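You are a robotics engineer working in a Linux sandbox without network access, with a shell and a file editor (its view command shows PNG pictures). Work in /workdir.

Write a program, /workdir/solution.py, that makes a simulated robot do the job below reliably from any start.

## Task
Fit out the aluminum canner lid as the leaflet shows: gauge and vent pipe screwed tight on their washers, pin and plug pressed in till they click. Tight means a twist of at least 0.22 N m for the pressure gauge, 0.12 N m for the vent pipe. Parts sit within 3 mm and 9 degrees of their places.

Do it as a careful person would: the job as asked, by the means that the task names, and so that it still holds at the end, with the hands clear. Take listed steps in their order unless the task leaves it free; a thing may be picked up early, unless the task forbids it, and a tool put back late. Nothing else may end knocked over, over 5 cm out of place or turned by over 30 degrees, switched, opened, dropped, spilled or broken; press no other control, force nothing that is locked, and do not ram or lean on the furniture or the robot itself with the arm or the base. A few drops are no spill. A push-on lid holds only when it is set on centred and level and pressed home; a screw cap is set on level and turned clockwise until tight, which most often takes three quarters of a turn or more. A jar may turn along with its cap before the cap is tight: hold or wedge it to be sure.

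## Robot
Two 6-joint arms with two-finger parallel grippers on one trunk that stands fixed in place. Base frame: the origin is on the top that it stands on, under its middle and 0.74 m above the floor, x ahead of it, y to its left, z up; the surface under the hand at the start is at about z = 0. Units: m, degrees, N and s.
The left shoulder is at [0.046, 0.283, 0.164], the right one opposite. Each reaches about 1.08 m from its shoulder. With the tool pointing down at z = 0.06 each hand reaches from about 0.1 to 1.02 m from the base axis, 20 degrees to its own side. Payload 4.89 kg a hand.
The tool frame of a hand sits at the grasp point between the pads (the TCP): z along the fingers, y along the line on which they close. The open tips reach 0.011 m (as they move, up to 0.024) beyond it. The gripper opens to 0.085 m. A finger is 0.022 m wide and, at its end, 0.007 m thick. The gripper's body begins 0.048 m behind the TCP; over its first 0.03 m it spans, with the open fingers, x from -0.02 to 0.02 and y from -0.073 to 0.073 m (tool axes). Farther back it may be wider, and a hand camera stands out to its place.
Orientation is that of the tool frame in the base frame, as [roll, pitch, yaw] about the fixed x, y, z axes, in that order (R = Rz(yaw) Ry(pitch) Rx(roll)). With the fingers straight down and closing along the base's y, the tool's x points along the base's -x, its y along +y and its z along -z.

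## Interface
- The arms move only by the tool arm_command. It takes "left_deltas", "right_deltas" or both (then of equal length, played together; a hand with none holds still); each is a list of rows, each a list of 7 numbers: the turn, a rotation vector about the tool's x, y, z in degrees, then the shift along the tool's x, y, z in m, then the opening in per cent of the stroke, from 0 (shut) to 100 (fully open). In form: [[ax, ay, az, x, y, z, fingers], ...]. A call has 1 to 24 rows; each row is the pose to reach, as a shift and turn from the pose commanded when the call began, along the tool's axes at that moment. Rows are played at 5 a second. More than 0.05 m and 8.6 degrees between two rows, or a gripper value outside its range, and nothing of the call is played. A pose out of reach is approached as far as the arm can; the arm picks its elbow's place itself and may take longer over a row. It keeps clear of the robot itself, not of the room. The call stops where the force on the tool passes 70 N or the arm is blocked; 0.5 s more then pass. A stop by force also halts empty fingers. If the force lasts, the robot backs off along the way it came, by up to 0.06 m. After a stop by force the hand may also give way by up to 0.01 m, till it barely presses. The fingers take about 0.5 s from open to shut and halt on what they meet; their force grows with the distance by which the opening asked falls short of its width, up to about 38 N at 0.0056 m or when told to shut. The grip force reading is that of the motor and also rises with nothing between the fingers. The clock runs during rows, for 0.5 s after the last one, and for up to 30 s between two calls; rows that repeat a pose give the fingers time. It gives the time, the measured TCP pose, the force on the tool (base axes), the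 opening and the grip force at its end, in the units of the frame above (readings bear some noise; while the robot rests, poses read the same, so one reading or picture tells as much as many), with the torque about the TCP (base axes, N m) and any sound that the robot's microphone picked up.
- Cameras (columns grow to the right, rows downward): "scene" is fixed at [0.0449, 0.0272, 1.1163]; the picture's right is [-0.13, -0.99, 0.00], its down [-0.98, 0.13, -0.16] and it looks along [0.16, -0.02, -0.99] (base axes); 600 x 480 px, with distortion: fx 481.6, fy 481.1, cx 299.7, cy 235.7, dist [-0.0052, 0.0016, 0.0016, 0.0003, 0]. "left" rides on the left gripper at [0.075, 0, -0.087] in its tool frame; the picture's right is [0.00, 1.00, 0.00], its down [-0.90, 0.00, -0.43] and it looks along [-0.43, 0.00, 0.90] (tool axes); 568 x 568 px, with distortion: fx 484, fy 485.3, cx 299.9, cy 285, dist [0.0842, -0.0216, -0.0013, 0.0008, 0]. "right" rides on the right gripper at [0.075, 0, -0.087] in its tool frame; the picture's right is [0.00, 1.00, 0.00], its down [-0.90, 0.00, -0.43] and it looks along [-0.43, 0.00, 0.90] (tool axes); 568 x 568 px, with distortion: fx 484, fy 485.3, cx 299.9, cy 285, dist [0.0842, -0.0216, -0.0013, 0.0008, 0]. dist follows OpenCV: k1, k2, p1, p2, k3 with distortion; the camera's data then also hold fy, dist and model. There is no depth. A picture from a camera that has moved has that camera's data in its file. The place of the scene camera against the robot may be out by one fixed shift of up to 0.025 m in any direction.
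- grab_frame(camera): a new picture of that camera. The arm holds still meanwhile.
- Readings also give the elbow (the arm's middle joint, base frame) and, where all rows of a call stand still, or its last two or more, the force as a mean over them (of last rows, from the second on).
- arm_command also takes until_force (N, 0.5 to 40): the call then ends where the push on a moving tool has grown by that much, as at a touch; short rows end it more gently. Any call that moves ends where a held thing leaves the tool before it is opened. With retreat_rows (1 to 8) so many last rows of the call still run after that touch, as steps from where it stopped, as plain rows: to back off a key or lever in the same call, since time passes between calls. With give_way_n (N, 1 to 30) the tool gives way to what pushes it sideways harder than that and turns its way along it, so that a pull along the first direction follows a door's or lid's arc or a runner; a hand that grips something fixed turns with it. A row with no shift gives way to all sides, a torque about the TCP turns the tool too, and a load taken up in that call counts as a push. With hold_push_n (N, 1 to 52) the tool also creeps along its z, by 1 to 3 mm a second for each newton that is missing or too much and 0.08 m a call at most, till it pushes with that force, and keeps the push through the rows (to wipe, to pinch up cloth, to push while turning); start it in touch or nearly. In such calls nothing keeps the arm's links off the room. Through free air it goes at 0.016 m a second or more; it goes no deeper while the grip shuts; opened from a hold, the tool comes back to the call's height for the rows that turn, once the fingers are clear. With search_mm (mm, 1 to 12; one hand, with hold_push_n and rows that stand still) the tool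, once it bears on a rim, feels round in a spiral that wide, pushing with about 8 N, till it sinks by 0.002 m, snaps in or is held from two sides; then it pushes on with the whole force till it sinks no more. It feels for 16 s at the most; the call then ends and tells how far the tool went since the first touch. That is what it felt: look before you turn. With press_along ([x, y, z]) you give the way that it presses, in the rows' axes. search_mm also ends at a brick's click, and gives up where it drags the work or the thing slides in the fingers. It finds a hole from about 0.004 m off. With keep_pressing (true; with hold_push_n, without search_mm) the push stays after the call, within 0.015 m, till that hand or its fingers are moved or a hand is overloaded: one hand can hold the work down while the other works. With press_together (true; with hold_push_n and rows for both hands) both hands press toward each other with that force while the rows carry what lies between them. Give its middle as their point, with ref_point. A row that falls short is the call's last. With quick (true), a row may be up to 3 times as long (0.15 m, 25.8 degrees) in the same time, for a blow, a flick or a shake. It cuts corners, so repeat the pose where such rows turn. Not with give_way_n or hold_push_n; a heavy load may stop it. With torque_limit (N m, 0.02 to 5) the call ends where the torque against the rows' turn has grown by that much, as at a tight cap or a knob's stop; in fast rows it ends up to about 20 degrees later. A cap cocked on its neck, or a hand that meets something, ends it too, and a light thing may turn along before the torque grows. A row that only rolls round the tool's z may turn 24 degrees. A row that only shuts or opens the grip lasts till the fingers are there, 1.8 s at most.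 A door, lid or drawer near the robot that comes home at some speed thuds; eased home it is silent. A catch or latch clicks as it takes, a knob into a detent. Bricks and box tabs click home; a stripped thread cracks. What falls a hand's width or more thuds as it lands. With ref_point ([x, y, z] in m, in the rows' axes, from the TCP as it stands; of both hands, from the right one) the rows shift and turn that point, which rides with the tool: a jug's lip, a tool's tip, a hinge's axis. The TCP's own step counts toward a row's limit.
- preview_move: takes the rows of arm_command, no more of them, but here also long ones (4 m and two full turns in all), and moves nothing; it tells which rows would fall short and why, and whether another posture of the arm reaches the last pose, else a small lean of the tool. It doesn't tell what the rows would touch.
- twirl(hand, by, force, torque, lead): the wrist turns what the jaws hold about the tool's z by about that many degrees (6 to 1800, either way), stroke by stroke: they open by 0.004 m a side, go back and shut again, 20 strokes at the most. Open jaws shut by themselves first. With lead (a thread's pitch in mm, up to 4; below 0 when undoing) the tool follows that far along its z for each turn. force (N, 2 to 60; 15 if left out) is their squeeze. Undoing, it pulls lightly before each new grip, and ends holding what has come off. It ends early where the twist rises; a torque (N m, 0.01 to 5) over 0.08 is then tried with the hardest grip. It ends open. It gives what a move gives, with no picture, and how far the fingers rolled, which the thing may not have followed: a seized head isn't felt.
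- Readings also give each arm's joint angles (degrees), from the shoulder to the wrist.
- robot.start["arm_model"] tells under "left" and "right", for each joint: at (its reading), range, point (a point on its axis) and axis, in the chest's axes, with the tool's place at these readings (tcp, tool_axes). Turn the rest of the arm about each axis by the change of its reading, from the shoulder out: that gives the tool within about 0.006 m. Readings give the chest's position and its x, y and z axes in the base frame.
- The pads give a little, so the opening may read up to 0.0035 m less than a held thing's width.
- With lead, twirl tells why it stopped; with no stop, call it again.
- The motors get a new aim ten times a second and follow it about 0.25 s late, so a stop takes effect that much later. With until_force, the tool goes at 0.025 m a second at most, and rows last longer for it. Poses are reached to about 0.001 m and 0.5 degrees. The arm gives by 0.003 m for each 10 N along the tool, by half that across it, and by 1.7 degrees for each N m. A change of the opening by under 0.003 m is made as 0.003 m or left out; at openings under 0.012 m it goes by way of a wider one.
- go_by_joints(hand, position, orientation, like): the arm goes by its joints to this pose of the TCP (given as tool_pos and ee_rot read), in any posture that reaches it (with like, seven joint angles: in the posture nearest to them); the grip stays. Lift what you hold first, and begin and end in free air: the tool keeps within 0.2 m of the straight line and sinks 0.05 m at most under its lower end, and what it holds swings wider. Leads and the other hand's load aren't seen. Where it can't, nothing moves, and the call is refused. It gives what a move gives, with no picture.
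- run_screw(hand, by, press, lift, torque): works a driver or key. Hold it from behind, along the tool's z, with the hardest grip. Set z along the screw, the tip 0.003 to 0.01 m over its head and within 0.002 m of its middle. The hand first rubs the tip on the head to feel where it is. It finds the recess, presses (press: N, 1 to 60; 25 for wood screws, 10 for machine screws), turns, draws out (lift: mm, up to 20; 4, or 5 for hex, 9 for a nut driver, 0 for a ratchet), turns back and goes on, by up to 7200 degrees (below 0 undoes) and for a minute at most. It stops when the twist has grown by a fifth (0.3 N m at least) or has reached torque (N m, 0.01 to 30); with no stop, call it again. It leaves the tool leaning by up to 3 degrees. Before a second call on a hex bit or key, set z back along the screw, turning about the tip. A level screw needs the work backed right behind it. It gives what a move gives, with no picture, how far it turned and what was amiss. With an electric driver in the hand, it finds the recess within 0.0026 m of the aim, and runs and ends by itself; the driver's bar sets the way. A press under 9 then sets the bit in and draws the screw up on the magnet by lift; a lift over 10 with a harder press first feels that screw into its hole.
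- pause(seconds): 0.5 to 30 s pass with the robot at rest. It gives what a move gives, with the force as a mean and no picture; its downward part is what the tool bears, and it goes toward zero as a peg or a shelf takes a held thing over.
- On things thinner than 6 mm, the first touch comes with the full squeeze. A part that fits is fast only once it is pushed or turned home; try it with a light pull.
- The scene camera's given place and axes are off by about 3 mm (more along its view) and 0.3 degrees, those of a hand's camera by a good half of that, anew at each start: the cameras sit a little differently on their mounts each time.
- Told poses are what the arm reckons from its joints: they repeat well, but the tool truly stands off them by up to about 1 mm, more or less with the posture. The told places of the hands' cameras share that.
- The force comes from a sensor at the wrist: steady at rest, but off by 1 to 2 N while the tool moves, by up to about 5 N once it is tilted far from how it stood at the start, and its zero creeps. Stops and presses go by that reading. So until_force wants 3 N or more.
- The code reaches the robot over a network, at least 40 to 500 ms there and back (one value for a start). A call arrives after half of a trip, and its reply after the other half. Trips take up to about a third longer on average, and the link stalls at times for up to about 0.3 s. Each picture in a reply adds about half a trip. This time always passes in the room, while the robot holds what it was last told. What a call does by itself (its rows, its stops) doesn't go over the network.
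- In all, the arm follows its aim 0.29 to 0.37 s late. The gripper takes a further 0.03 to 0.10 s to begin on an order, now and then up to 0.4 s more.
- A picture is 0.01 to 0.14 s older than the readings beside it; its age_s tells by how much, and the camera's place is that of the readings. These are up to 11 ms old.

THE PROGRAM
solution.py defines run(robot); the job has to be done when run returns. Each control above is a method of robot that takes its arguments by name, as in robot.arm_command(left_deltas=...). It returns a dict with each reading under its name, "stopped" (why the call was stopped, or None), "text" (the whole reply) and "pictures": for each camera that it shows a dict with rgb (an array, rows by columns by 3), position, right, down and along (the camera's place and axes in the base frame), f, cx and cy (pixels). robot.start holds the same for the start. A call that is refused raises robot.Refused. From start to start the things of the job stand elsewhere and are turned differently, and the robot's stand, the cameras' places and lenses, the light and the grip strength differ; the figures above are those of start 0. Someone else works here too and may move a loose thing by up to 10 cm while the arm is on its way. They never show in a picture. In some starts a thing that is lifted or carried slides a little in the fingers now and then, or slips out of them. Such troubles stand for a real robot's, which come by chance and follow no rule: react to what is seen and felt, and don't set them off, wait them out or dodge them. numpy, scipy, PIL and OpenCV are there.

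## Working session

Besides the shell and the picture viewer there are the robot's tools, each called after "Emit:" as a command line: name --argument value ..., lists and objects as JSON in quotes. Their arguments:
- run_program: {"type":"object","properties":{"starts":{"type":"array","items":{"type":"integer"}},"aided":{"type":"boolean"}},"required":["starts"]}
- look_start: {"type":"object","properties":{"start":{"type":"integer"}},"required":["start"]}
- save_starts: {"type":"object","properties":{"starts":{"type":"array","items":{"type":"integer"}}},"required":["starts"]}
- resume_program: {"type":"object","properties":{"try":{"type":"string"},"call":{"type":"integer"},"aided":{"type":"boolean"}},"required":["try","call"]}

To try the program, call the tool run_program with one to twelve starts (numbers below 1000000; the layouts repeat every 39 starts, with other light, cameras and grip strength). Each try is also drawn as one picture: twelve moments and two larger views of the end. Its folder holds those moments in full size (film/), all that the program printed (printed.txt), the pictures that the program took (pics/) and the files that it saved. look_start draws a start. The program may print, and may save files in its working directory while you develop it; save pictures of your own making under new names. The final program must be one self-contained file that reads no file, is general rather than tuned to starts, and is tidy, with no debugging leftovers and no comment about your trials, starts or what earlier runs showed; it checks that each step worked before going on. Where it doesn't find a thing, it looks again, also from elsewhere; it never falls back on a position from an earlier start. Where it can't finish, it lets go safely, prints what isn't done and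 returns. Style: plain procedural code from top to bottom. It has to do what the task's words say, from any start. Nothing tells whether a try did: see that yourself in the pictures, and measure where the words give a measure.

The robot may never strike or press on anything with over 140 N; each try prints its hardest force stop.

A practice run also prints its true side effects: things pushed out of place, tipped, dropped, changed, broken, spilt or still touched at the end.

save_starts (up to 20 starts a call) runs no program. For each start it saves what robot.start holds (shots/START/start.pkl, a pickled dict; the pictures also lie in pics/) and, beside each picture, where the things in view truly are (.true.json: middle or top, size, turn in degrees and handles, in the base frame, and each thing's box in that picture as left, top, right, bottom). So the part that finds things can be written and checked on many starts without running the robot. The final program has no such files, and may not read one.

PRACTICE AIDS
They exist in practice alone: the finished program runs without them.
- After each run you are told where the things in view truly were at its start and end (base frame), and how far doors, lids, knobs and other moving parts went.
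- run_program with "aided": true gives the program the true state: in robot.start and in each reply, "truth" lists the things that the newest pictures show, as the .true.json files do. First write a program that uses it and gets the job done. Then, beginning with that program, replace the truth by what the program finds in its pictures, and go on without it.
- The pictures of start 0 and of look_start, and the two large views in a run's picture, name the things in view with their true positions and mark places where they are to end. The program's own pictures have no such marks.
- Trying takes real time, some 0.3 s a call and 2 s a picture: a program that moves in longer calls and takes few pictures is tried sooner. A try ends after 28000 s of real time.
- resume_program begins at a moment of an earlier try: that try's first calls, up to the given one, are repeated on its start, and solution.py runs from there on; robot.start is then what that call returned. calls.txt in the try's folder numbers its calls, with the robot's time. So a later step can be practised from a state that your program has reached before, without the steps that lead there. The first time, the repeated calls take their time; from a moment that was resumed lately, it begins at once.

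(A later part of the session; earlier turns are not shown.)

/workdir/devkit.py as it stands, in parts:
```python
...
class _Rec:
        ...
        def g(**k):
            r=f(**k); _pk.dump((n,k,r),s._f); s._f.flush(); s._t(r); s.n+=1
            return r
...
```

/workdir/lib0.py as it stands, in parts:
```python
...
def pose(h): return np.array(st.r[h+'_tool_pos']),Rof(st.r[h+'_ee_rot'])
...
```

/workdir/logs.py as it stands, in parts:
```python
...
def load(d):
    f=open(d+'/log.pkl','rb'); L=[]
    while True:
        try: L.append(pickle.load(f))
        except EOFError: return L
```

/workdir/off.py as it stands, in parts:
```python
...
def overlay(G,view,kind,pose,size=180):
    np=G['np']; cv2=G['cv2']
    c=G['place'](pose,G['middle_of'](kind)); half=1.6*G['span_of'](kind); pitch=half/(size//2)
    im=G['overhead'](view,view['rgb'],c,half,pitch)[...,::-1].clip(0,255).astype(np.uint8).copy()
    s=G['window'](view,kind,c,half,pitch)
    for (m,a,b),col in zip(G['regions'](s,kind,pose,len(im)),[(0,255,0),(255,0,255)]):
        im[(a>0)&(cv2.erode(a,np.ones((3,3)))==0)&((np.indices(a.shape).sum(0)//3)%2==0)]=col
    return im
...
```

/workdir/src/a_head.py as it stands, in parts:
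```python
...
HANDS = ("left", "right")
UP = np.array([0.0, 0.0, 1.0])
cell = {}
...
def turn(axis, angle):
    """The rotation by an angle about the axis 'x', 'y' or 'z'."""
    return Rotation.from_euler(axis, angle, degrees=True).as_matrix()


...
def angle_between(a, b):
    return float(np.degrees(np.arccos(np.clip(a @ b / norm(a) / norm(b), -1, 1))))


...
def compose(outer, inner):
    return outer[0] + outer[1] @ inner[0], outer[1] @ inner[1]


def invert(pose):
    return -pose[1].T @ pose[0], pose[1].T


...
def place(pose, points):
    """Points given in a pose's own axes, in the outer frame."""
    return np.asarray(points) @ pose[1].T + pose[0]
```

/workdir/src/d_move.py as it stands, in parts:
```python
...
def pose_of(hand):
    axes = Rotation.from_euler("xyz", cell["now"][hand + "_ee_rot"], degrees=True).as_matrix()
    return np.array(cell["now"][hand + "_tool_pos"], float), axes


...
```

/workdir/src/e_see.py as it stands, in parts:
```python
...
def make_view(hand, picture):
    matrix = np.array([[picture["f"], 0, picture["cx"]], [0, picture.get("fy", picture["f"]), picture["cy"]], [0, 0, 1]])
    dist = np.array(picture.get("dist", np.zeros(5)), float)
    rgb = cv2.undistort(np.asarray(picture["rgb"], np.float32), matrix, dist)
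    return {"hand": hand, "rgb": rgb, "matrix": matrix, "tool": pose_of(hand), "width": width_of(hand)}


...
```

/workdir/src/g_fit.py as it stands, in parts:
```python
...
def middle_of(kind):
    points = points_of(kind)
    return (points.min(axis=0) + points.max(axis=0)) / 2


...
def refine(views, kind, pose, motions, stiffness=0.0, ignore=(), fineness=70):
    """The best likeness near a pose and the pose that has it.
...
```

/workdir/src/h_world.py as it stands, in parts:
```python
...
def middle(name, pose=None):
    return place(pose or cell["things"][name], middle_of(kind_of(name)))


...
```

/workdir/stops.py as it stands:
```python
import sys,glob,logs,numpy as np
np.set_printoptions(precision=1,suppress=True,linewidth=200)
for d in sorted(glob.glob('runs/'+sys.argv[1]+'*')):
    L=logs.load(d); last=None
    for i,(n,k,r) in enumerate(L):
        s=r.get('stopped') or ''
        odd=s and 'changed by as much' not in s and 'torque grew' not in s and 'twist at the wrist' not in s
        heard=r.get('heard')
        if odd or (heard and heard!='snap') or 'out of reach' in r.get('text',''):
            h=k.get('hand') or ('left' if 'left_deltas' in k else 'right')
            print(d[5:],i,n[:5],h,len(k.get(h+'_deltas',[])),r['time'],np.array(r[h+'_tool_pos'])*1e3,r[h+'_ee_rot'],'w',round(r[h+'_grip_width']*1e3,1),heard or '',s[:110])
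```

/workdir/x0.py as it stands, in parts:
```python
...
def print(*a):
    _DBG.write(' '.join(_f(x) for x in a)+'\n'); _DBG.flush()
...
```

```bash
cd /workdir && cat src/e_see.py src/f_lid.py && cat x0.py && cat off.py && cat sum.sh sec.sh
```

```text
# ---------------------------------------------------------------- pictures

def snap(hand):
    """A picture from a hand's camera at rest, with what is needed to measure in it."""
    picture = cell["robot"].grab_frame(camera=hand)["pictures"][hand]
    cell["last view"] = make_view(hand, picture)
    return cell["last view"]


def make_view(hand, picture):
    matrix = np.array([[picture["f"], 0, picture["cx"]], [0, picture.get("fy", picture["f"]), picture["cy"]], [0, 0, 1]])
    dist = np.array(picture.get("dist", np.zeros(5)), float)
    rgb = cv2.undistort(np.asarray(picture["rgb"], np.float32), matrix, dist)
    return {"hand": hand, "rgb": rgb, "matrix": matrix, "tool": pose_of(hand), "width": width_of(hand)}


def camera_of(view):
    return compose(view["tool"], cell["mount"][view["hand"]])


def project(view, points, camera=None):
    """Pixels of points given in the base frame."""
    pixels = place(invert(camera or camera_of(view)), points) @ view["matrix"].T
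    return pixels[..., :2] / np.maximum(pixels[..., 2:], 1e-3)


def overhead(view, image, centre, half, pitch):
    """An image of the view as it lies on the level plane through centre: columns along x, rows along y."""
    count = int(round(half / pitch))
    steps = np.arange(-count, count + 1) * pitch
    grid = np.stack([*np.meshgrid(steps, steps), np.zeros((len(steps),) * 2)], axis=2) + centre
    return cv2.remap(image, project(view, grid).astype(np.float32), None, cv2.INTER_LINEAR)


def disc(diameter):
    return cv2.getStructuringElement(cv2.MORPH_ELLIPSE, (int(diameter) | 1,) * 2)


def dark_spots(view, centre, half, pitch=0.4 * MM):
    """Middles and diameters of the round dark holes in a lighter surface that lies level with centre."""
    grey = overhead(view, view["rgb"].max(axis=2), centre, half, pitch)
    size = int(0.017 / pitch) | 1
    around = cv2.morphologyEx(cv2.GaussianBlur(grey, (0, 0), 1), cv2.MORPH_CLOSE, np.ones((size, size)))
    darkness = 1 - grey / (around + 1)
    cores = cv2.morphologyEx(np.uint8((darkness > 0.5) & (around > 70)), cv2.MORPH_OPEN, disc(0.005 / pitch))
    count, labels, stats, _ = cv2.connectedComponentsWithStats(cores)
    spots = []
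    for label in range(1, count):
        left, top, wide, high, _ = stats[label]
        window = np.s_[max(top - 4, 0):top + high + 4, max(left - 4, 0):left + wide + 4]
        core = np.uint8(labels[window] == label)
        depth = np.median(darkness[window][core > 0])
        weight = np.clip((darkness[window] / depth - 0.3) / 0.4, 0, 1) * cv2.dilate(core, disc(5))
        moments = cv2.moments(weight)
        low, up = np.linalg.eigvalsh([[moments["mu20"], moments["mu11"]], [moments["mu11"], moments["mu02"]]])
        if low > 0.6 * up:
            middle = np.array([moments["m10"], moments["m01"]]) / moments["m00"] + [window[1].start, window[0].start]
            spots.append((centre + np.r_[(middle - len(grey) // 2) * pitch, 0], 2 * np.sqrt(moments["m00"] / np.pi) * pitch))
    return spots


# ---------------------------------------------------------------- the lid and the blocks

# The lid's holes, by the part that goes in: x, y, z on the lid, and the diameter.
LID_HOLES = {"pin": (-74, -4, 29.5, 8.5), "plug": (74, -4, 29.5, 12.5), "gauge": (0, 42, 29.5, 10.4), "vent": (0, -48, 29.5, 10.4)}


def level_pose(x, y, yaw):
    return np.array([x, y, 0.0]), turn("z", yaw)


def align(own, seen):
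    """The level pose that brings points of a thing nearest to where they were seen."""
    own, seen = (np.asarray(points)[:, :2] @ [1, 1j] for points in (own, seen))
    swing = np.vdot(own - own.mean(), seen - seen.mean())
    origin = seen.mean() - own.mean() * swing / abs(swing)
    return level_pose(origin.real, origin.imag, np.angle(swing, deg=True))


def match_pattern(pattern, candidates, slack):
    """The pose that puts most points of a pattern on one of their candidates, and those candidates."""
    best, best_score = (None, {}), 0
    for a, b in itertools.combinations(pattern, 2):
        for seen in itertools.product(candidates[a], candidates[b]):
            if abs(norm(seen[0][:2] - seen[1][:2]) - norm(pattern[a][:2] - pattern[b][:2])) > 2 * slack:
                continue
            pose, found, score = align([pattern[a], pattern[b]], seen), {}, 0
            for name, points in candidates.items():
                misses = [norm((point - place(pose, pattern[name]))[:2]) for point in points]
                if misses and min(misses) < slack:
                    found[name], score = points[np.argmin(misses)], score + 1 - 0.5 * min(misses) / slack
            if score > best_score:
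                best, best_score = (align([pattern[name] for name in found], list(found.values())), found), score
    return best


def see_lid(view, near, half):
    """The lid's pose and its marks as a view shows them: three holes at least, where a fitted pin or plug counts double."""
    pattern = {name: np.array(hole[:3]) * MM for name, hole in LID_HOLES.items()}
    spots = dark_spots(view, np.r_[near[:2], 0.0295], half)
    candidates = {name: [point for point, size in spots if abs(size / MM - hole[3]) < 1.2] for name, hole in LID_HOLES.items()}
    heads = {"pin", "plug"} & set(cell["fitted"])
    for name in heads:
        material, size = TELLTALES[name]
        points = blobs(view, material, size * MM, np.r_[near[:2], LID_TOP + 0.008], half)
        fits = [see_seated([view], name, (np.r_[point[:2], LID_TOP], np.eye(3))) for point in points]
        candidates[name] = [pose[0] for score, pose in fits if score > LIKELY]
    pose, found = match_pattern(pattern, candidates, 0.003)
    return (pose, found) if len(found) + len(heads & set(found)) > 2 else (None, {})


def fit_mount(hand, views, lid):
    """Where a camera sits on its hand and where the lid is, from the lid's holes in views all round; None if they disagree."""
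    sights = [(view, LID_HOLES[name][:3], project(view, point)) for view in views
              for name, point in see_lid(view, lid[0], 0.12)[1].items()]

    def mount(x):
        return CAMERA_PLACE + x[:3] * MM, CAMERA_AXES @ Rotation.from_rotvec(x[3:6], degrees=True).as_matrix()

    def errors(x):
        pose = level_pose(x[6] * MM, x[7] * MM, x[8])
        misses = [project(view, place(pose, np.array(hole) * MM), compose(view["tool"], mount(x))) - pixel
                  for view, hole, pixel in sights]
        return np.r_[np.ravel(misses), x[:3] * 0.1, x[3:6]]

    fit = least_squares(errors, np.r_[np.zeros(6), lid[0][:2] / MM, heading(lid[1][:, 0])], loss="soft_l1")
    print('mount',hand,len(sights),fit.x,round(np.sqrt(np.mean(fit.fun[:-6] ** 2)),2)) #D
    if len(sights) < 20 or np.sqrt(np.mean(fit.fun[:-6] ** 2)) > 0.8:
        return None
    return mount(fit.x), level_pose(fit.x[6] * MM, fit.x[7] * MM, fit.x[8])


def calibrate(hand):
    """Rolls the wrist over the lid at two heights to measure the camera's place."""
    views, lid = [], cell["lid"]
    park(HANDS[hand == "left"])
    for height, rolls in ((0.22, (135, 45, -45, -135)), (0.125, (-135, -45, 45, 135))):
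        joints = inverse(hand, lid[0] + height * UP, tool_axes(0))[0]
        for roll in rolls:
            goal = np.r_[joints[:5], roll]
            if clearance(hand, goal, STROKE, known_solids())[0] > 0.005:
                travel_to_joints(hand, goal)
                views.append(snap(hand))
    fit = fit_mount(hand, views, lid)
    if fit is None:
        raise Setback(f"the {hand} camera could not be measured")
    cell["mount"][hand], cell["lid"] = fit
def TR(n): return cell['robot'].truth[n]
_DBG=open('dbg.txt','w')
def _f(x):
    if isinstance(x,np.ndarray): return '['+' '.join(f'{v:.1f}' for v in x.ravel())+']'
    return str(x)
def print(*a):
    _DBG.write(' '.join(_f(x) for x in a)+'\n'); _DBG.flush()
def rep(h,tag=''):
    n=cell['now']; print(tag,'|#%d'%cell['robot'].n,'p',np.array(n[h+'_tool_pos'])*1e3,'F',np.array(n[h+'_ft_force']),'Tz',n[h+'_ft_torque'][2],'w',round(n[h+'_grip_width']*1e3,1),(n['stopped'] or '').split(':')[-1][:45],{k:v for k,v in n.items() if k not in('stopped','text','time','truth','pictures','chest position','chest axes') and not k.startswith(('left_','right_','stopped')) and 'joints allow' not in k and k!='stops so far'} or '')
def tr(*names):
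    for t in cell['robot'].last_truth:
        if t['name'] in names: print('     TRUE',t['name'],np.array(t['centre'])*1e3,'yaw',t['yaw'],'tilt',t['tilt'],np.array(t['foot_top_z'])*1e3)
def site(n,z): return place(cell['lid'],[LID_HOLES[n][0]*MM,LID_HOLES[n][1]*MM,z])
def dbg(view,kind,pose,size=240):
    c=place(pose,middle_of(kind)); half=max(0.03,1.6*span_of(kind)); pitch=half/(size//2)
    im=overhead(view,view['rgb'],c,half,pitch)[...,::-1].clip(0,255).astype(np.uint8).copy()
    for (m,a,b),col in zip(regions(window(view,kind,c,half,pitch),kind,pose,len(im)),[(0,255,0),(255,0,255)]):
        im[(a>0)&(cv2.erode(a,np.ones((3,3)))==0)&((np.indices(a.shape).sum(0)//3)%2==0)]=col
    cv2.imwrite(f"d{cell['robot'].n:03d}_{kind.split()[0]}.png",im)
import time as _time
DEV_MOST=3
def dev_start(robot):
    global _T0
    _T0=_time.time(); np.set_printoptions(precision=1); return _Rec(robot)
def dev_state():
    if 'STATE' in globals():
        import base64; cell.update(_pk.loads(base64.b64decode(STATE))); cell['n0']=N0; snap('left')
def dev_step(name):
    h=cell.get('holder') or 'right'; play(h,[cell['aim'][h]])
    n=cell['robot'].n+cell.get('n0',0)
    _pk.dump({k:v for k,v in cell.items() if k not in('robot','now','last view')},open(f"state_{n}.pkl",'wb'))
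    print('=====',name,'#',n,'t',round(cell['now']['time']),'wall',round(_time.time()-_T0),'cpu',round(_time.process_time()))
NM={'pin':'lock pin','plug':'safety plug','vent':'vent pipe','gauge':'pressure gauge','regulator':'weight regulator','ring 1':'weight ring','ring 2':'weight ring','red washer':'red washer','blue washer':'blue washer'}

def near_truth(n,p):
    c=[t for t in cell['robot'].last_truth if t['name']==NM[n]]
    return min(c,key=lambda t:norm(np.array(t['centre'])-p)) if c else None
def terr(n,pose,tag=''):
    t=near_truth(n,middle(n,pose))
    if t: print('    ',tag,'true-belief',(np.array(t['centre'])-middle(n,pose))*1e3,'tilt',t['tilt'],round(angle_between(pose[1][:,2],UP)),'yaw',t['yaw'],round(heading(pose[1][:,0])))
def trh(tag=''):
    n=cell['held']; tool=pose_of(cell['holder']); pose=compose(tool,cell['in hand'])
    t=near_truth(n,middle(n,pose))
    if t: print('     inhand',tag,'(tool)',(np.array(t['centre'])-middle(n,pose))@tool[1]*1e3,'tilt',t['tilt'],round(angle_between(pose[1][:,2],UP)),'z',np.array(t['foot_top_z'])*1e3)
import glob,sys,pickle,data,os
def load(*parts):
    G={}
    exec(''.join(open(f).read() for f in sorted(glob.glob('/workdir/src/*.py'))),G)
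    G['np'].set_printoptions(precision=2,suppress=True,linewidth=190)
    return G
def views(G,d):
    s,F=data.frames(d); cell=G['cell']; G['read_arms'](s)
    cell['mount']={h:(G['CAMERA_PLACE'].copy(),G['CAMERA_AXES'].copy()) for h in G['HANDS']}
    V=[]
    for f in F:
        cell['now']=f['now']; v=G['make_view'](f['hand'],f['pic']); v['truth']=f['truth']; v['i']=f['i']; v['pic']=f['pic']; v['now']=f['now']; V.append(v)
    return s,V
NAMES={'pin':'lock pin','plug':'safety plug','vent':'vent pipe','gauge':'pressure gauge','regulator':'weight regulator','ring':'weight ring','red washer':'red washer','blue washer':'blue washer'}
def prepare(G,d):
    """views with tint and (right) mount calibrated"""
    s,V=views(G,d); cell=G['cell']; np=G['np']
    cell['tint']={h:G['table_tint']([v for v in V if v['hand']==h and G['camera_of'](v)[0][2]>0.35]) for h in G['HANDS']}
    T=[t for v in V for t in v['truth'] if t['name']=='aluminum lid'][-1]; lid=G['level_pose'](*T['centre'][:2],T['yaw'])
    for h in G['HANDS']:
        cell['mount'][h],l,e=G['fit_mount'](h,[v for v in V if v['hand']==h],lid)
    cell['lid']=l
    return s,V
def overlay(G,view,kind,pose,size=180):
    np=G['np']; cv2=G['cv2']
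    c=G['place'](pose,G['middle_of'](kind)); half=1.6*G['span_of'](kind); pitch=half/(size//2)
    im=G['overhead'](view,view['rgb'],c,half,pitch)[...,::-1].clip(0,255).astype(np.uint8).copy()
    s=G['window'](view,kind,c,half,pitch)
    for (m,a,b),col in zip(G['regions'](s,kind,pose,len(im)),[(0,255,0),(255,0,255)]):
        im[(a>0)&(cv2.erode(a,np.ones((3,3)))==0)&((np.indices(a.shape).sum(0)//3)%2==0)]=col
    return im
def state(G,run,n,upto=None):
    import logs
    d=glob.glob('/workdir/runs/'+run)[0]; L=logs.load(d); cell=G['cell']
    cell.update(pickle.load(open(f'{d}/state_{n}.pkl','rb'))); cell['now']=[r for k,_,r in L[:(upto or n)+1] if k!='grab_frame'][-1]
    i=max(i for i in range((upto or n)+1) if L[i][0]=='grab_frame'); h=L[i][1]['camera']; now=cell['now']
    cell['now']=[r for k,_,r in L[:i] if k!='grab_frame'][-1]; cell['last view']=G['make_view'](h,L[i][2]['pictures'][h]); cell['now']=now
    return L
def truth(L,name,upto=None):
    return [t for _,_,r in L[:upto] for t in r.get('truth') or [] if t['name']==name]
#!/bin/bash
for d in runs/$1_*; do echo "## ${d#runs/} $(grep -E 'SEATED gauge' $d/dbg.txt | sed 's/.*tilt/tilt/') $(grep -c 'fitted out' $d/dbg.txt)"; grep -E "Setback|Skipped|Not done" $d/dbg.txt | cut -c1-150; done; python3 stops.py $1 | cut -c1-190
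#!/bin/bash
# sec.sh run pattern [maxlines] : prints the debug sections whose header matches
awk -v p="$2" '/^=====/{on=($0 ~ p)} on' runs/$1*/dbg.txt | cut -c1-${4:-150} | head -${3:-60}
```

```bash
cd /workdir && ls -d tries/* 2>/dev/null | tail -14; ls; ./sum.sh 032 | cut -c1-200 | head -90
```

```text
chk.py
crop.py
data.py
db.pkl
db.py
devkit.py
e1.py
e2.py
e3.py
e4.py
e4b.py
e5.py
e6.py
ed.py
last.sh
lg.py
lib0.py
logs.py
mini.py
mk.sh
mock.py
mont.py
off.py
old
pe.py
pic.py
pics
runs
sec.sh
shots
solution.py
src
st1.py
st2.py
st3.py
start0
stops.py
sum.sh
t1.py
t10.py
t11.py
t12.py
t13.py
t14.py
t15.py
t2.py
t20.py
t21.py
t22.py
t23.py
t24.py
t25.py
t26.py
t27.py
t3.py
t4.py
t5.py
t6.py
t7.py
t8.py
t9.py
tab.py
tab.txt
v
x0.py
x1.py
x2.py
## 032_start12 tilt 0 0 yaw 2.0 -2 1
## 032_start13  0
Setback with the gauge: the gauge does not go in.
Setback with the gauge: the gauge does not go in.
Setback with the gauge: the gauge has slipped out of the fingers.
Not done: gauge, regulator, ring 1, ring 2.
## 032_start15 tilt 0 0 yaw -92.0 -92 1
## 032_start16 tilt 0 0 yaw -76.0 -81 0
Setback with the ring 1: the fingers missed the ring 1.
Setback with the ring 1: the fingers missed the ring 1.
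Setback with the ring 1: the fingers missed the ring 1.
Not done: ring 1, ring 2.
## 032_start18 tilt 0 0 yaw -88.0 -93 1
## 032_start2  0
Setback with the vent: the fingers missed the vent.
Setback with the gauge: the gauge does not go in.
Setback with the gauge: the gauge has slipped out of the fingers.
Setback with the gauge: the gauge does not go in.
Not done: gauge, regulator, ring 1, ring 2.
## 032_start23  0
Setback with the red washer: the red washer has slipped out of the fingers.
Setback with the red washer: the red washer cannot be reached.
Setback with the red washer: the red washer cannot be reached.
Not done: red washer, vent, gauge, regulator, ring 1, ring 2.
## 032_start3 tilt 0 0 yaw 177.0 173 1
Setback with the vent: the vent has slipped out of the fingers.
Setback with the gauge: the gauge has slipped out of the fingers.
Setback with the ring 1: the fingers missed the ring 1.
## 032_start32 tilt 0 0 yaw -166.0 -172 1
## 032_start5  0
Setback with the plug: the plug is no longer where it was.
Setback with the plug: the plug is no longer where it was.
Setback with the plug: the plug is no longer where it was.
Not done: plug, pin, blue washer, red washer, vent, gauge, regulator, ring 1, ring 2.
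## 032_start8 tilt 0 0 yaw -85.0 -87 1
## 032_start9  0
Setback with the pin: no free way for the right arm.
Setback with the pin: no free way for the right arm.
Setback with the pin: no free way for the right arm.
Not done: pin, blue washer, red washer, vent, gauge, regulator, ring 1, ring 2.
032_start13 414 arm_c right 7 979.9 [475.7 259.2  63.6] [179.5, 40.2, -115.6] w 45.1  stopped in row 5 (right hand): the held thing left the tool; the commanded pose is now the measured one
032_start16 391 arm_c right 6 966.6 [ 65.4 275.   44. ] [-179.9, 10.0, -135.1] w 52.5  
032_start16 404 arm_c right 7 996.7 [ 64.7 274.6  41.3] [179.7, 9.9, -135.2] w 52.5  
032_start16 417 arm_c right 6 1026.9 [ 64.8 275.3  38.1] [-179.9, 10.0, -134.8] w 52.5  
032_start2 398 arm_c right 12 1000.0 [335.5  89.7 163.1] [-179.8, 0.1, -79.2] w 14.1  stopped in row 8 (right hand): the held thing left the tool; the commanded pose is now the measured one
032_start23 169 arm_c left 12 404.1 [ 351.2 -128.2  103.8] [-179.7, -0.2, 155.9] w 16.8  stopped in row 6 (left hand): the held thing left the tool; the commanded pose is now the measured on
032_start3 185 arm_c left 7 356.4 [457.7 425.   65.3] [-180.0, -39.5, -155.1] w 0.0  stopped in row 5 (left hand): the held thing left the tool; the commanded pose is now the measured one
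032_start3 278 arm_c right 7 643.8 [337.8 249.7 134.5] [-179.7, -0.3, -60.5] w 13.7  stopped in row 7 (right hand): the held thing left the tool; the commanded pose is now the measured one
```

```bash
cd /workdir && ./sec.sh 032_start13 "gauge" 110 170
```

```text
===== gauge # 268 t 707 wall 1368 cpu 28
  inspect gauge 0.87 0.89 [117.6 258.7 11.7] [-0.1 0.0 -1.1] 90 0.8
      true-belief [0.4 0.3 0.3] tilt 90 90 yaw -27.0 -26
  pick gauge right 0.87 [-1.2 -0.7 0.0] lean 20 open 0.066 worth 0.43
      true-belief [1.6 0.9 0.3] tilt 90 90 yaw -27.0 -26
  at [-0.6 -0.2 -0.2] |#279 p [111.1 246.1 24.0] F [-0.2 1.1 -0.7] Tz -0.01 w 66.4  
  gripped |#280 p [111.2 246.0 24.1] F [-1.0 1.4 -0.9] Tz -0.03 w 54.8  
     inhand gripped (tool) [-0.9 -0.5 -0.1] tilt 90 90 z [0.0 23.0]
     inhand lifted (tool) [-1.2 -1.3 0.9] tilt 90 90 z [60.0 83.0]
  peek [37.3 24.6 80.0] 0
     inhand peek (tool) [-3.9 -1.7 1.1] tilt 5 0 z [80.0 166.0]
  hole [-0.3 0.5 0.0]
     touch 18.5 push [-1.7 -0.4 5.7] moved 0.1
  insert 0 0 short 14.5 |#289 p [290.4 144.7 75.8] F [-2.6 -0.6 -1.4] Tz -0.19 w 54.8  
     inhand  (tool) [-3.0 -1.9 0.6] tilt 5 0 z [15.0 102.0]
     touch 18.6 push [-1.2 0.1 5.6] moved 0.0
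  insert 2 0 short 14.6 |#294 p [291.4 143.3 75.9] F [-2.2 -0.6 -1.2] Tz -0.22 w 54.8  
     inhand  (tool) [-2.9 -1.7 0.8] tilt 5 0 z [16.0 102.0]
     touch 18.6 push [-0.4 -1.0 5.7] moved 0.1
  insert -2 0 short 14.5 |#299 p [288.5 145.1 75.8] F [-2.6 -0.8 -1.6] Tz -0.26 w 54.8  
     inhand  (tool) [-2.9 -1.5 0.9] tilt 5 0 z [16.0 102.0]
     touch 18.4 push [0.0 -0.1 5.4] moved -0.0
  insert 0 1.5 short 14.5 |#304 p [291.0 145.4 75.8] F [-2.7 -0.9 -1.3] Tz -0.22 w 54.8  
     inhand  (tool) [-3.6 -1.2 2.0] tilt 5 0 z [15.0 101.0]
     touch 18.7 push [-0.5 0.9 4.4] moved 0.0
  insert 0 -1.5 short 14.6 |#309 p [289.4 142.4 75.9] F [-1.3 -1.0 -1.4] Tz -0.17 w 54.8  
     inhand  (tool) [-2.9 -1.7 0.8] tilt 5 0 z [16.0 102.0]
     touch 18.8 push [-0.7 -0.9 6.0] moved 0.1
  insert 4 0 short 14.5 |#314 p [294.0 141.5 75.8] F [-3.3 -1.0 -1.6] Tz -0.26 w 54.8  
     inhand  (tool) [-3.0 -0.7 0.8] tilt 5 0 z [16.0 102.0]
     touch 18.7 push [-0.6 0.8 4.6] moved 0.1
  insert -4 0 short 14.7 |#319 p [286.9 145.8 76.0] F [-2.0 -1.2 -2.2] Tz -0.18 w 54.8  
     inhand  (tool) [-2.9 -1.3 1.4] tilt 6 0 z [16.0 102.0]
     touch 18.9 push [-0.5 0.2 5.0] moved -0.1
  insert 6 0 short 15.0 |#324 p [295.4 140.9 76.3] F [-2.3 0.3 -1.6] Tz -0.1 w 54.8  
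     inhand  (tool) [-3.3 -1.3 1.1] tilt 5 0 z [16.0 102.0]
     touch 18.9 push [-2.0 0.5 4.3] moved 0.1
  insert -6 0 short 14.8 |#329 p [284.9 146.9 76.1] F [-2.0 -0.6 -2.7] Tz -0.18 w 54.8  
     inhand  (tool) [-3.0 -1.6 1.4] tilt 5 0 z [16.0 102.0]
Setback with the gauge: the gauge does not go in.
===== gauge # 331 t 820 wall 1591 cpu 31
  inspect gauge 0.86 0.88 [481.2 278.4 11.7] [0.4 -0.2 -1.7] 90 0.8
      true-belief [0.8 -0.4 0.3] tilt 90 90 yaw -46.0 -47
  pick gauge right 0.8 [-0.4 -0.5 0.0] lean 30 open 0.066 worth 0.46
      true-belief [1.2 0.1 0.3] tilt 90 90 yaw -46.0 -46
  at [-0.4 -0.3  0.4] |#345 p [469.4 267.3 24.8] F [-0.1 1.1 -1.1] Tz -0.04 w 66.4  
  gripped |#346 p [469.6 267.2 24.7] F [-0.4 0.8 -1.2] Tz -0.06 w 54.8  
     inhand gripped (tool) [-1.2 0.0 0.7] tilt 90 90 z [0.0 23.0]
     inhand lifted (tool) [-0.4 1.2 2.9] tilt 89 90 z [58.0 82.0]
  peek [-0.0 -40.0 80.0] 0
     inhand peek (tool) [-1.5 0.6 2.4] tilt 5 0 z [82.0 169.0]
  hole [0.2 -0.4 0.0]
     touch 17.1 push [-0.3 0.2 3.1] moved -0.0
  insert 0 0 short 13.1 |#355 p [292.5 150.7 76.3] F [-1.2 -1.5 -0.5] Tz -0.15 w 54.8  
     inhand  (tool) [-0.5 0.4 2.3] tilt 5 0 z [15.0 102.0]
     touch 16.8 push [-1.5 0.0 5.2] moved 0.1
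  insert 2 0 short 12.7 |#360 p [294.7 149.5 75.9] F [-0.9 -2.2 0.4] Tz -0.28 w 54.8  
     inhand  (tool) [-1.0 0.4 2.8] tilt 5 0 z [15.0 102.0]
     touch 17.2 push [-0.5 -1.2 4.7] moved -0.0
  insert -2 0 short 13.2 |#365 p [290.9 150.0 76.4] F [-1.3 -2.0 0.4] Tz -0.24 w 54.8  
     inhand  (tool) [-0.9 1.1 1.9] tilt 5 0 z [16.0 102.0]
     touch 17.2 push [0.4 0.1 5.1] moved 0.1
  insert 0 1.5 short 13.1 |#370 p [292.0 151.8 76.3] F [-1.0 -2.3 0.3] Tz -0.28 w 54.8  
     inhand  (tool) [-0.8 1.1 1.9] tilt 5 0 z [15.0 102.0]
     touch 16.7 push [-0.8 -1.4 4.4] moved 0.1
  insert 0 -1.5 short 12.6 |#375 p [292.9 147.9 75.8] F [-1.5 -1.8 0.1] Tz -0.21 w 54.8  
     inhand  (tool) [-1.3 1.1 2.1] tilt 6 0 z [15.0 101.0]
     touch 16.9 push [-0.3 0.0 4.5] moved 0.1
  insert 4 0 short 12.8 |#380 p [296.0 150.5 76.0] F [-1.3 -1.9 0.3] Tz -0.21 w 54.8  
     inhand  (tool) [-1.4 0.5 2.3] tilt 6 0 z [15.0 102.0]
     touch 17.2 push [-0.8 0.5 4.9] moved 0.0
  insert -4 0 short 13.4 |#385 p [288.4 150.4 76.6] F [-1.4 -1.6 -0.2] Tz -0.25 w 54.8  
     inhand  (tool) [-0.8 0.8 2.4] tilt 5 1 z [16.0 102.0]
     touch 17.2 push [-1.3 -0.9 4.4] moved 0.1
  insert 6 0 short 13.2 |#390 p [298.5 149.9 76.4] F [-2.0 -2.3 -0.5] Tz -0.23 w 54.8  
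     inhand  (tool) [-0.7 0.9 2.4] tilt 6 0 z [16.0 102.0]
     touch 17.2 push [-0.7 0.2 5.0] moved -0.0
  insert -6 0 short 13.2 |#395 p [286.2 150.5 76.4] F [-1.4 -1.8 -0.2] Tz -0.22 w 54.8  
     inhand  (tool) [-0.7 1.5 2.1] tilt 5 0 z [16.0 102.0]
Setback with the gauge: the gauge does not go in.
===== gauge # 397 t 937 wall 1864 cpu 34
  inspect gauge 0.87 0.88 [484.0 276.0 11.7] [-0.3 0.0 -1.4] 90 0.7
      true-belief [1.0 1.0 0.3] tilt 90 90 yaw -26.0 -25
  pick gauge right 0.71 [-1.4 -1.1 0.0] lean 40 open 0.066 worth 0.5
      true-belief [2.4 2.0 0.3] tilt 90 90 yaw -26.0 -23
  at [ 0.   0.3 -0.8] |#412 p [476.0 259.4 23.3] F [-1.7 2.0 -2.1] Tz -0.18 w 66.4  
  gripped |#413 p [476.0 259.2 23.5] F [-1.4 2.0 -2.2] Tz -0.17 w 55.2  
     inhand gripped (tool) [-1.5 -0.6 0.1] tilt 90 90 z [0.0 23.0]
     inhand lifted (tool) [38.6 -1.1 46.2] tilt 90 90 z [0.0 23.0]
Setback with the gauge: the gauge has slipped out of the fingers.
```

```bash
cd /workdir && ./sec.sh 032_start2_ "gauge" 110 170; ./sec.sh "032_start2/" "gauge" 5 170; awk '/^=====/{on=($0 ~ "gauge")} on' runs/032_start2/dbg.txt | cut -c1-170 | grep -v touch | head -100
```

```text
===== gauge # 292 t 773 wall 1633 cpu 36
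  inspect gauge 0.86 0.87 [99.4 274.1 11.7] [-0.2 0.2 -0.5] 90 0.8
      true-belief [-0.4 0.9 0.3] tilt 90 90 yaw -1.0 0
  pick gauge right 0.53 [-0.4 -1.6 0.0] lean 30 open 0.066 worth 0.46
      true-belief [0.0 2.5 0.3] tilt 90 90 yaw -1.0 -2
  at [ 0.3  0.2 -0.3] |#300 p [99.7 258.6 24.1] F [1.7 0.9 0.0] Tz 0.16 w 66.2  
  gripped |#301 p [99.5 258.8 24.1] F [2.0 1.2 0.0] Tz 0.17 w 54.8  
     inhand gripped (tool) [-0.8 0.4 -0.3] tilt 90 90 z [0.0 23.0]
     inhand lifted (tool) [-1.4 0.1 0.4] tilt 90 90 z [60.0 83.0]
  peek [-10.4 -38.6 80.0] 0
     inhand peek (tool) [-0.8 -1.1 1.2] tilt 3 0 z [84.0 168.0]
  hole [0.1 -0.4 0.0]
  insert 0 0 short 12.4 |#310 p [292.4 246.4 75.6] F [1.7 2.0 -0.5] Tz 0.42 w 54.8  
     inhand  (tool) [-0.4 -1.0 1.2] tilt 3 0 z [17.0 100.0]
  insert 2 0 short 14.1 |#315 p [294.5 246.1 77.3] F [2.1 2.5 -0.3] Tz 0.4 w 54.4  
     inhand  (tool) [-1.9 -1.6 2.0] tilt 7 0 z [15.0 102.0]
  insert -2 0 short 14.4 |#320 p [289.8 247.0 77.6] F [2.0 2.2 -0.3] Tz 0.38 w 54.4  
     inhand  (tool) [-2.0 -1.6 2.4] tilt 7 0 z [15.0 102.0]
  insert 0 1.5 short 14.1 |#325 p [292.5 247.8 77.3] F [2.1 2.3 -0.2] Tz 0.4 w 54.4  
     inhand  (tool) [-2.7 -1.3 2.6] tilt 7 0 z [15.0 102.0]
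  insert 0 -1.5 short 14.4 |#330 p [292.0 245.0 77.6] F [2.3 2.0 -0.7] Tz 0.37 w 54.4  
     inhand  (tool) [-2.4 -1.4 1.8] tilt 7 0 z [15.0 102.0]
  insert 4 0 short 14.4 |#335 p [296.0 245.9 77.6] F [1.8 2.6 -0.5] Tz 0.39 w 54.4  
     inhand  (tool) [-2.3 -1.3 1.8] tilt 7 0 z [15.0 102.0]
  insert -4 0 short 14.1 |#340 p [288.9 247.0 77.3] F [2.0 2.1 -0.4] Tz 0.38 w 54.4  
     inhand  (tool) [-1.6 -1.6 2.4] tilt 7 0 z [15.0 102.0]
  insert 6 0 short 14.4 |#345 p [297.5 245.5 77.6] F [1.8 2.2 -0.4] Tz 0.36 w 54.4  
     inhand  (tool) [-2.2 -2.0 2.1] tilt 7 0 z [15.0 102.0]
  insert -6 0 short 14.4 |#350 p [286.8 247.5 77.6] F [2.3 1.9 -0.4] Tz 0.37 w 54.4  
     inhand  (tool) [-2.0 -2.1 2.3] tilt 7 0 z [15.0 103.0]
Setback with the gauge: the gauge does not go in.
===== gauge # 352 t 867 wall 1876 cpu 38
  inspect gauge 0.88 0.89 [412.8 375.5 11.7] [-0.1 0.2 -1.2] 90 0.9
      true-belief [0.2 1.5 0.3] tilt 90 90 yaw -37.0 -37
  pick gauge left 0.86 [-1.0 -0.2 0.0] lean 10 open 0.066 worth 0.23
      true-belief [1.3 1.7 0.3] tilt 90 90 yaw -37.0 -37
  at [ 0.1 -0.1  0.4] |#370 p [405.7 365.8 23.6] F [-0.8 0.7 0.9] Tz -0.02 w 65.9  
  gripped |#371 p [405.7 365.7 23.7] F [-0.7 0.0 1.9] Tz -0.01 w 54.8  
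     inhand gripped (tool) [-1.3 -0.4 0.3] tilt 90 90 z [0.0 23.0]
     inhand lifted (tool) [-1.0 -0.2 0.6] tilt 90 90 z [59.0 83.0]
  peek [54.6 -14.6 80.0] 0
     inhand peek (tool) [-1.3 0.0 0.7] tilt 1 0 z [85.0 167.0]
  hole [-0.3 0.2 0.0]
  insert 0 0 short 1.7 |#379 p [349.4 255.2 61.2] F [-3.1 -0.1 -4.5] Tz 0.22 w 54.8  
     inhand  (tool) [-1.1 -0.2 0.8] tilt 1 0 z [7.0 89.0]
  inspect gauge 0.8 0.82 [339.3 248.1 47.5] [-0.2 0.4 0.7] 0 2.2
      true-belief [-0.3 1.9 0.5] tilt 0 0 yaw -60.0 120
  face -1.0 0.0 -0.62
  pick gauge right 0.91 [0.4 1.0 0.0] lean 0 open 0.035 worth 2.8
      true-belief [-0.7 0.9 0.5] tilt 0 0 yaw -60.0 -60
  at [-0.2  0.6  0.3] |#395 p [339.1 248.7 83.8] F [0.2 -0.1 0.0] Tz 0.02 w 35.2  
  gripped |#396 p [339.2 248.7 83.9] F [0.1 -0.1 -0.2] Tz 0.0 w 22.9  
     inhand gripped (tool) [-0.3 -0.1 -0.1] tilt 0 0 z [7.0 88.0]
     inhand lifted (tool) [-0.3 -0.5 0.6] tilt 0 0 z [67.0 148.0]
  peek [-1.8 19.9 30.0] 0
Setback with the gauge: the gauge has slipped out of the fingers.
===== gauge # 399 t 1001 wall 2164 cpu 44
  survey for gauge
  inspect gauge 0.82 0.84 [362.3 181.6 11.7] [-0.4 0.3 -1.3] 90 2.5
      true-belief [-0.3 0.4 0.3] tilt 90 90 yaw -25.0 -24
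  pick gauge left 0.75 [-1.0 -0.4 0.0] lean 10 open 0.066 worth -0.86
      true-belief [0.7 0.8 0.3] tilt 90 90 yaw -25.0 -25
  at [ 0.2 -0.2 -0.2] |#429 p [358.3 169.9 23.0] F [-0.2 0.0 0.4] Tz -0.01 w 65.9  
  gripped |#430 p [358.3 169.9 23.2] F [0.0 0.0 0.6] Tz -0.03 w 54.8  
     inhand gripped (tool) [-0.2 -0.5 -0.3] tilt 90 90 z [0.0 23.0]
     inhand lifted (tool) [-0.8 0.4 -0.1] tilt 90 90 z [60.0 83.0]
  peek [40.0 -40.0 30.0] -20
     inhand peek (tool) [-0.7 0.1 0.2] tilt 17 17 z [31.0 117.0]
  hole [0.1 0.1 0.0]
  insert 0 0 short 12.1 |#440 p [290.9 249.4 71.8] F [-4.3 0.1 -3.7] Tz -0.02 w 53.6  
     inhand  (tool) [-1.4 -1.6 0.7] tilt 7 0 z [15.0 103.0]
  insert 2 0 short 11.9 |#445 p [293.5 249.0 71.6] F [-4.4 -0.3 -4.0] Tz -0.02 w 53.3  
     inhand  (tool) [-1.3 -1.3 0.1] tilt 8 0 z [14.0 103.0]
  insert -2 0 short 11.8 |#450 p [289.3 249.3 71.5] F [-4.2 -0.3 -4.5] Tz 0.0 w 53.3  
     inhand  (tool) [-1.3 -1.6 0.0] tilt 8 0 z [14.0 103.0]
  insert 0 1.5 short 11.6 |#455 p [290.7 251.1 71.3] F [-4.3 -0.8 -3.6] Tz -0.06 w 53.3  
     inhand  (tool) [-1.9 -1.1 0.5] tilt 8 0 z [14.0 103.0]
  insert 0 -1.5 short 11.8 |#460 p [290.9 248.8 71.5] F [-4.7 0.2 -4.0] Tz -0.01 w 53.3  
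     inhand  (tool) [-1.4 -2.0 0.6] tilt 9 0 z [14.0 103.0]
  insert 4 0 short 11.8 |#465 p [295.3 249.2 71.5] F [-4.6 -0.7 -4.0] Tz -0.03 w 53.3  
     inhand  (tool) [-1.4 -1.6 -0.0] tilt 8 0 z [14.0 103.0]
  insert -4 0 short 11.3 |#470 p [287.3 249.7 71.0] F [-4.3 0.0 -4.1] Tz -0.05 w 53.3  
     inhand  (tool) [-0.6 -1.3 -0.2] tilt 9 0 z [14.0 103.0]
  insert 6 0 short 11.8 |#475 p [296.7 248.6 71.5] F [-4.4 -0.6 -4.3] Tz 0.0 w 53.3  
     inhand  (tool) [-0.9 -1.1 0.4] tilt 9 0 z [14.0 104.0]
  insert -6 0 short 11.3 |#480 p [285.1 249.9 71.0] F [-4.3 -0.1 -4.2] Tz 0.03 w 53.3  
     inhand  (tool) [-0.7 -1.5 -0.4] tilt 10 0 z [13.0 104.0]
Setback with the gauge: the gauge does not go in.awk: fatal: cannot open file `runs/032_start2_*/dbg.txt' for reading: No such file or directory
awk: fatal: cannot open file `runs/032_start2/*/dbg.txt' for reading: No such file or directory
```

```bash
cd /workdir && cat t27.py; cat logs.py; cat devkit.py | head -40; python3 - <<'E'
import logs,glob
L=logs.load('runs/032_start13')
print([t for _,_,r in L[:290] for t in r.get('truth') or [] if t['name']=='pressure gauge'][-1])
E
```

```text
import logs,glob,re,cv2,numpy as np
ims=[]
for d in sorted(glob.glob('runs/03[12]_*')):
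    L=logs.load(d)
    for i,(n,k,r) in enumerate(L):
        if n=='grab_frame':
            h=k['camera']; now=[x for m,_,x in L[:i] if m!='grab_frame'][-1]
            if 0.053<now[h+'_grip_width']<0.056 and now[h+'_gripper_force']>15:
                im=np.array(r['pictures'][h]['rgb'])[200:568,100:468,::-1].copy(); t=[t for t in r['truth'] if t['name']=='pressure gauge']
                cv2.putText(im,f"{d[5:]} {i} p{now[h+'_ee_rot'][1]:.0f} t{t and t[0]['tilt']}",(5,20),0,0.55,(0,255,0),2); ims.append(cv2.resize(im,(260,260)))
ims=ims[:20]; ims+=[0*ims[0]]*(-len(ims)%5)
cv2.imwrite('v/a.png',np.vstack([np.hstack(ims[i:i+5]) for i in range(0,len(ims),5)]))
import pickle
def load(d):
    f=open(d+'/log.pkl','rb'); L=[]
    while True:
        try: L.append(pickle.load(f))
        except EOFError: return L

import pickle as _pk, time as _tm
class _Rec:
    def __init__(s,r): s._r=r; s.start=r.start; s.Refused=r.Refused; s._f=open('log.pkl','wb'); _pk.dump(('start',{},r.start),s._f); s.n=0; s.truth={}; s._t(r.start)
    def _t(s,r):
        s.last_truth=r.get('truth') or []
        for t in s.last_truth: s.truth[t['name']]=t
    def __getattr__(s,n):
        f=getattr(s._r,n)
        def g(**k):
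            r=f(**k); _pk.dump((n,k,r),s._f); s._f.flush(); s._t(r); s.n+=1
            return r
        return g
np.set_printoptions(precision=4,suppress=True,linewidth=170)
{'name': 'pressure gauge', 'centre': [0.279, 0.149, 0.059], 'size': [0.055, 0.023, 0.081], 'yaw': -120.0, 'tilt': 5, 'foot_top_z': [0.015, 0.102]}
```

```bash
cd /workdir && cat > t28.py <<'E'
import off,logs,glob,re,cv2,numpy as np,pickle,sys,os
G=off.load(); globals().update({k:v for k,v in G.items() if not k.startswith('__')})
cases=[]
for d in sorted(glob.glob('runs/03[12]_*')):
    L=logs.load(d); g=None
    sts=sorted(int(re.findall(r'state_(\d+)',f)[0]) for f in glob.glob(d+'/state_*.pkl'))
    st=pickle.load(open(f'{d}/state_{sts[-1]}.pkl','rb')); now=None; tru=None; prev=False
    for i,(n,k,r) in enumerate(L):
        t=[t for t in r.get('truth') or [] if t['name']=='pressure gauge']
        if n!='grab_frame':
            now=r; cell['now']=now
            hs=[h for h in HANDS if 0.052<now[h+'_grip_width']<0.0565 and now[h+'_gripper_force']>15]
            if hs and not prev and t: g=(pose_of(hs[0]),t[0])
            prev=bool(hs)
        elif prev and g and t:
            h=k['camera']; v=make_view(h,r['pictures'][h]); tool=pose_of(h)
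            if g[1]['tilt']<60: continue
            best=None
            for s in (1,-1):
                ax=turn('z',g[1]['yaw'])@turn('x',s*g[1]['tilt']); p=(np.array(g[1]['centre'])-ax@middle_of('gauge'),ax)
                ih=compose(invert(g[0]),p)
                if best is None or compose(tool,ih)[1][2,2]>compose(tool,best)[1][2,2]: best=ih
            cases.append(dict(tag=f'{d[5:]} {i}',view=v,inhand=best,truth=t[0],mount=st['mount'],tint=st['tint']))
pickle.dump(cases,open('gcases.pkl','wb')); print(len(cases))
E
python3 t28.py
cat > t29.py <<'E'
import off,pickle,cv2,numpy as np,sys
G=off.load(); globals().update({k:v for k,v in G.items() if not k.startswith('__')})
ims=[]
for c in pickle.load(open('gcases.pkl','rb')):
    cell['mount'],cell['tint']=c['mount'],c['tint']; v=c['view']; tool=v['tool']; pose=compose(tool,c['inhand']); t=c['truth']
    ax=tool[1]
    motions=np.array([[*ax[:,0],0,0,0],[*ax[:,2],0,0,0],[0,0,0,*ax[:,1]*1.5],[0,0,0,*pose[1][:,1]*1.5],[*ax[:,1]*0.3,0,0,0]])
    s0=refine([v],'gauge',pose,np.zeros((1,6)),fineness=120)[0]
    s,p=refine([v],'gauge',pose,motions,2e-4,fineness=120)
    tip=lambda q: place(q,-0.011*UP)
    print(c['tag'],'lean',round(angle_between(ax[:,2],-UP)),'cam',round(ax[2,0],1),round(s0,2),round(s,2),'tilt true',t['tilt'],'bel',round(angle_between(pose[1][:,2],UP)),'fit',round(angle_between(p[1][:,2],UP)),'err0',np.round((t['centre']-middle('gauge',pose))@ax*1e3,1),'err',np.round((t['centre']-middle('gauge',p))@ax*1e3,1),'dtip',np.round((tip(p)-tip(pose))[:2]*1e3,1))
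    im=off.overlay(G,v,'gauge',p,260); cv2.putText(im,c['tag'],(5,15),0,0.5,(0,255,0),1); ims.append(im[:260,:260])
ims=ims[:24]; ims+=[0*ims[0]]*(-len(ims)%6)
cv2.imwrite('v/a.png',np.vstack([np.hstack(ims[i:i+6]) for i in range(0,len(ims),6)]))
E
python3 t29.py
```

```text
16
031_start10 361 lean 60 cam 0.9 0.37 0.62 tilt true 0 bel 1 fit 1 err0 [-0.3  0.3  0.8] err [-1.5  0.4 -1.4] dtip [-2.  -0.1]
031_start11 249 lean 60 cam -0.9 0.0 0.0 tilt true 7 bel 1 fit 1 err0 [1.2 1.6 1.8] err [1.2 1.6 1.8] dtip [0. 0.]
031_start11 318 lean 40 cam -0.6 0.67 0.81 tilt true 0 bel 0 fit 3 err0 [-0.1 -0.5  0.5] err [ 0.7 -0.9 -0.5] dtip [2.6 1.7]
031_start17 275 lean 50 cam -0.8 0.69 0.87 tilt true 1 bel 1 fit 18 err0 [-0.8  0.5  0.3] err [ -1.7  -1.1 -11.3] dtip [14.6 13.3]
031_start5 319 lean 50 cam -0.8 0.69 0.9 tilt true 0 bel 1 fit 19 err0 [-0.3 -0.1  1.3] err [ -1.8  -0.  -11.4] dtip [15.8 15.1]
032_start12 273 lean 60 cam 0.9 0.51 0.7 tilt true 20 bel 20 fit 23 err0 [0.3 0.2 1. ] err [-1.2  0.  -1.6] dtip [-0.7  0.4]
032_start13 284 lean 70 cam 0.9 0.68 0.75 tilt true 5 bel 2 fit 5 err0 [-3.  -1.1  1.1] err [-2.2 -0.7 -1.4] dtip [-2.5 -1.3]
032_start13 350 lean 60 cam 0.9 0.31 0.69 tilt true 5 bel 1 fit 4 err0 [-0.3  0.6  1.7] err [-0.1 -0.2 -3.7] dtip [-2.9  3. ]
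032_start15 265 lean 50 cam -0.8 0.7 0.86 tilt true 1 bel 0 fit 11 err0 [-0.9 -0.7  1.2] err [  0.7  -0.4 -12.8] dtip [10.4 16.2]
032_start16 281 lean 50 cam -0.8 0.7 0.89 tilt true 0 bel 1 fit 17 err0 [-2.1 -0.8 -0. ] err [ -1.8  -1.5 -10.9] dtip [10.7 17.6]
032_start18 282 lean 50 cam -0.8 0.69 0.86 tilt true 0 bel 0 fit 15 err0 [ 0.5 -0.3  0.6] err [-1.9 -1.  -9.5] dtip [12.  11.4]
032_start2 305 lean 60 cam 0.9 0.38 0.67 tilt true 3 bel 1 fit 3 err0 [-0.1 -1.5  1.5] err [-1.7 -0.8 -0.7] dtip [-3.5 -0.7]
032_start2 374 lean 80 cam 1.0 0.37 0.63 tilt true 1 bel 0 fit 4 err0 [-0.   0.4  0.4] err [-1.3 -0.1 -2.5] dtip [-0.7  0.4]
032_start2 433 lean 64 cam 0.8 0.47 0.58 tilt true 17 bel 17 fit 18 err0 [-0.5  0.6  0.5] err [-2.5  0.2  0.1] dtip [-1.1  0.5]
032_start3 255 lean 33 cam -0.5 0.18 0.62 tilt true 2 bel 1 fit 4 err0 [-0.6 -0.6  1.2] err [-1.3 -1.5  9.9] dtip [7.3 2.6]
032_start8 281 lean 50 cam 0.8 0.5 0.68 tilt true 1 bel 1 fit 1 err0 [-0.1 -1.4  0.1] err [-0.8 -1.  -2. ] dtip [-1.6 -0.5]
```

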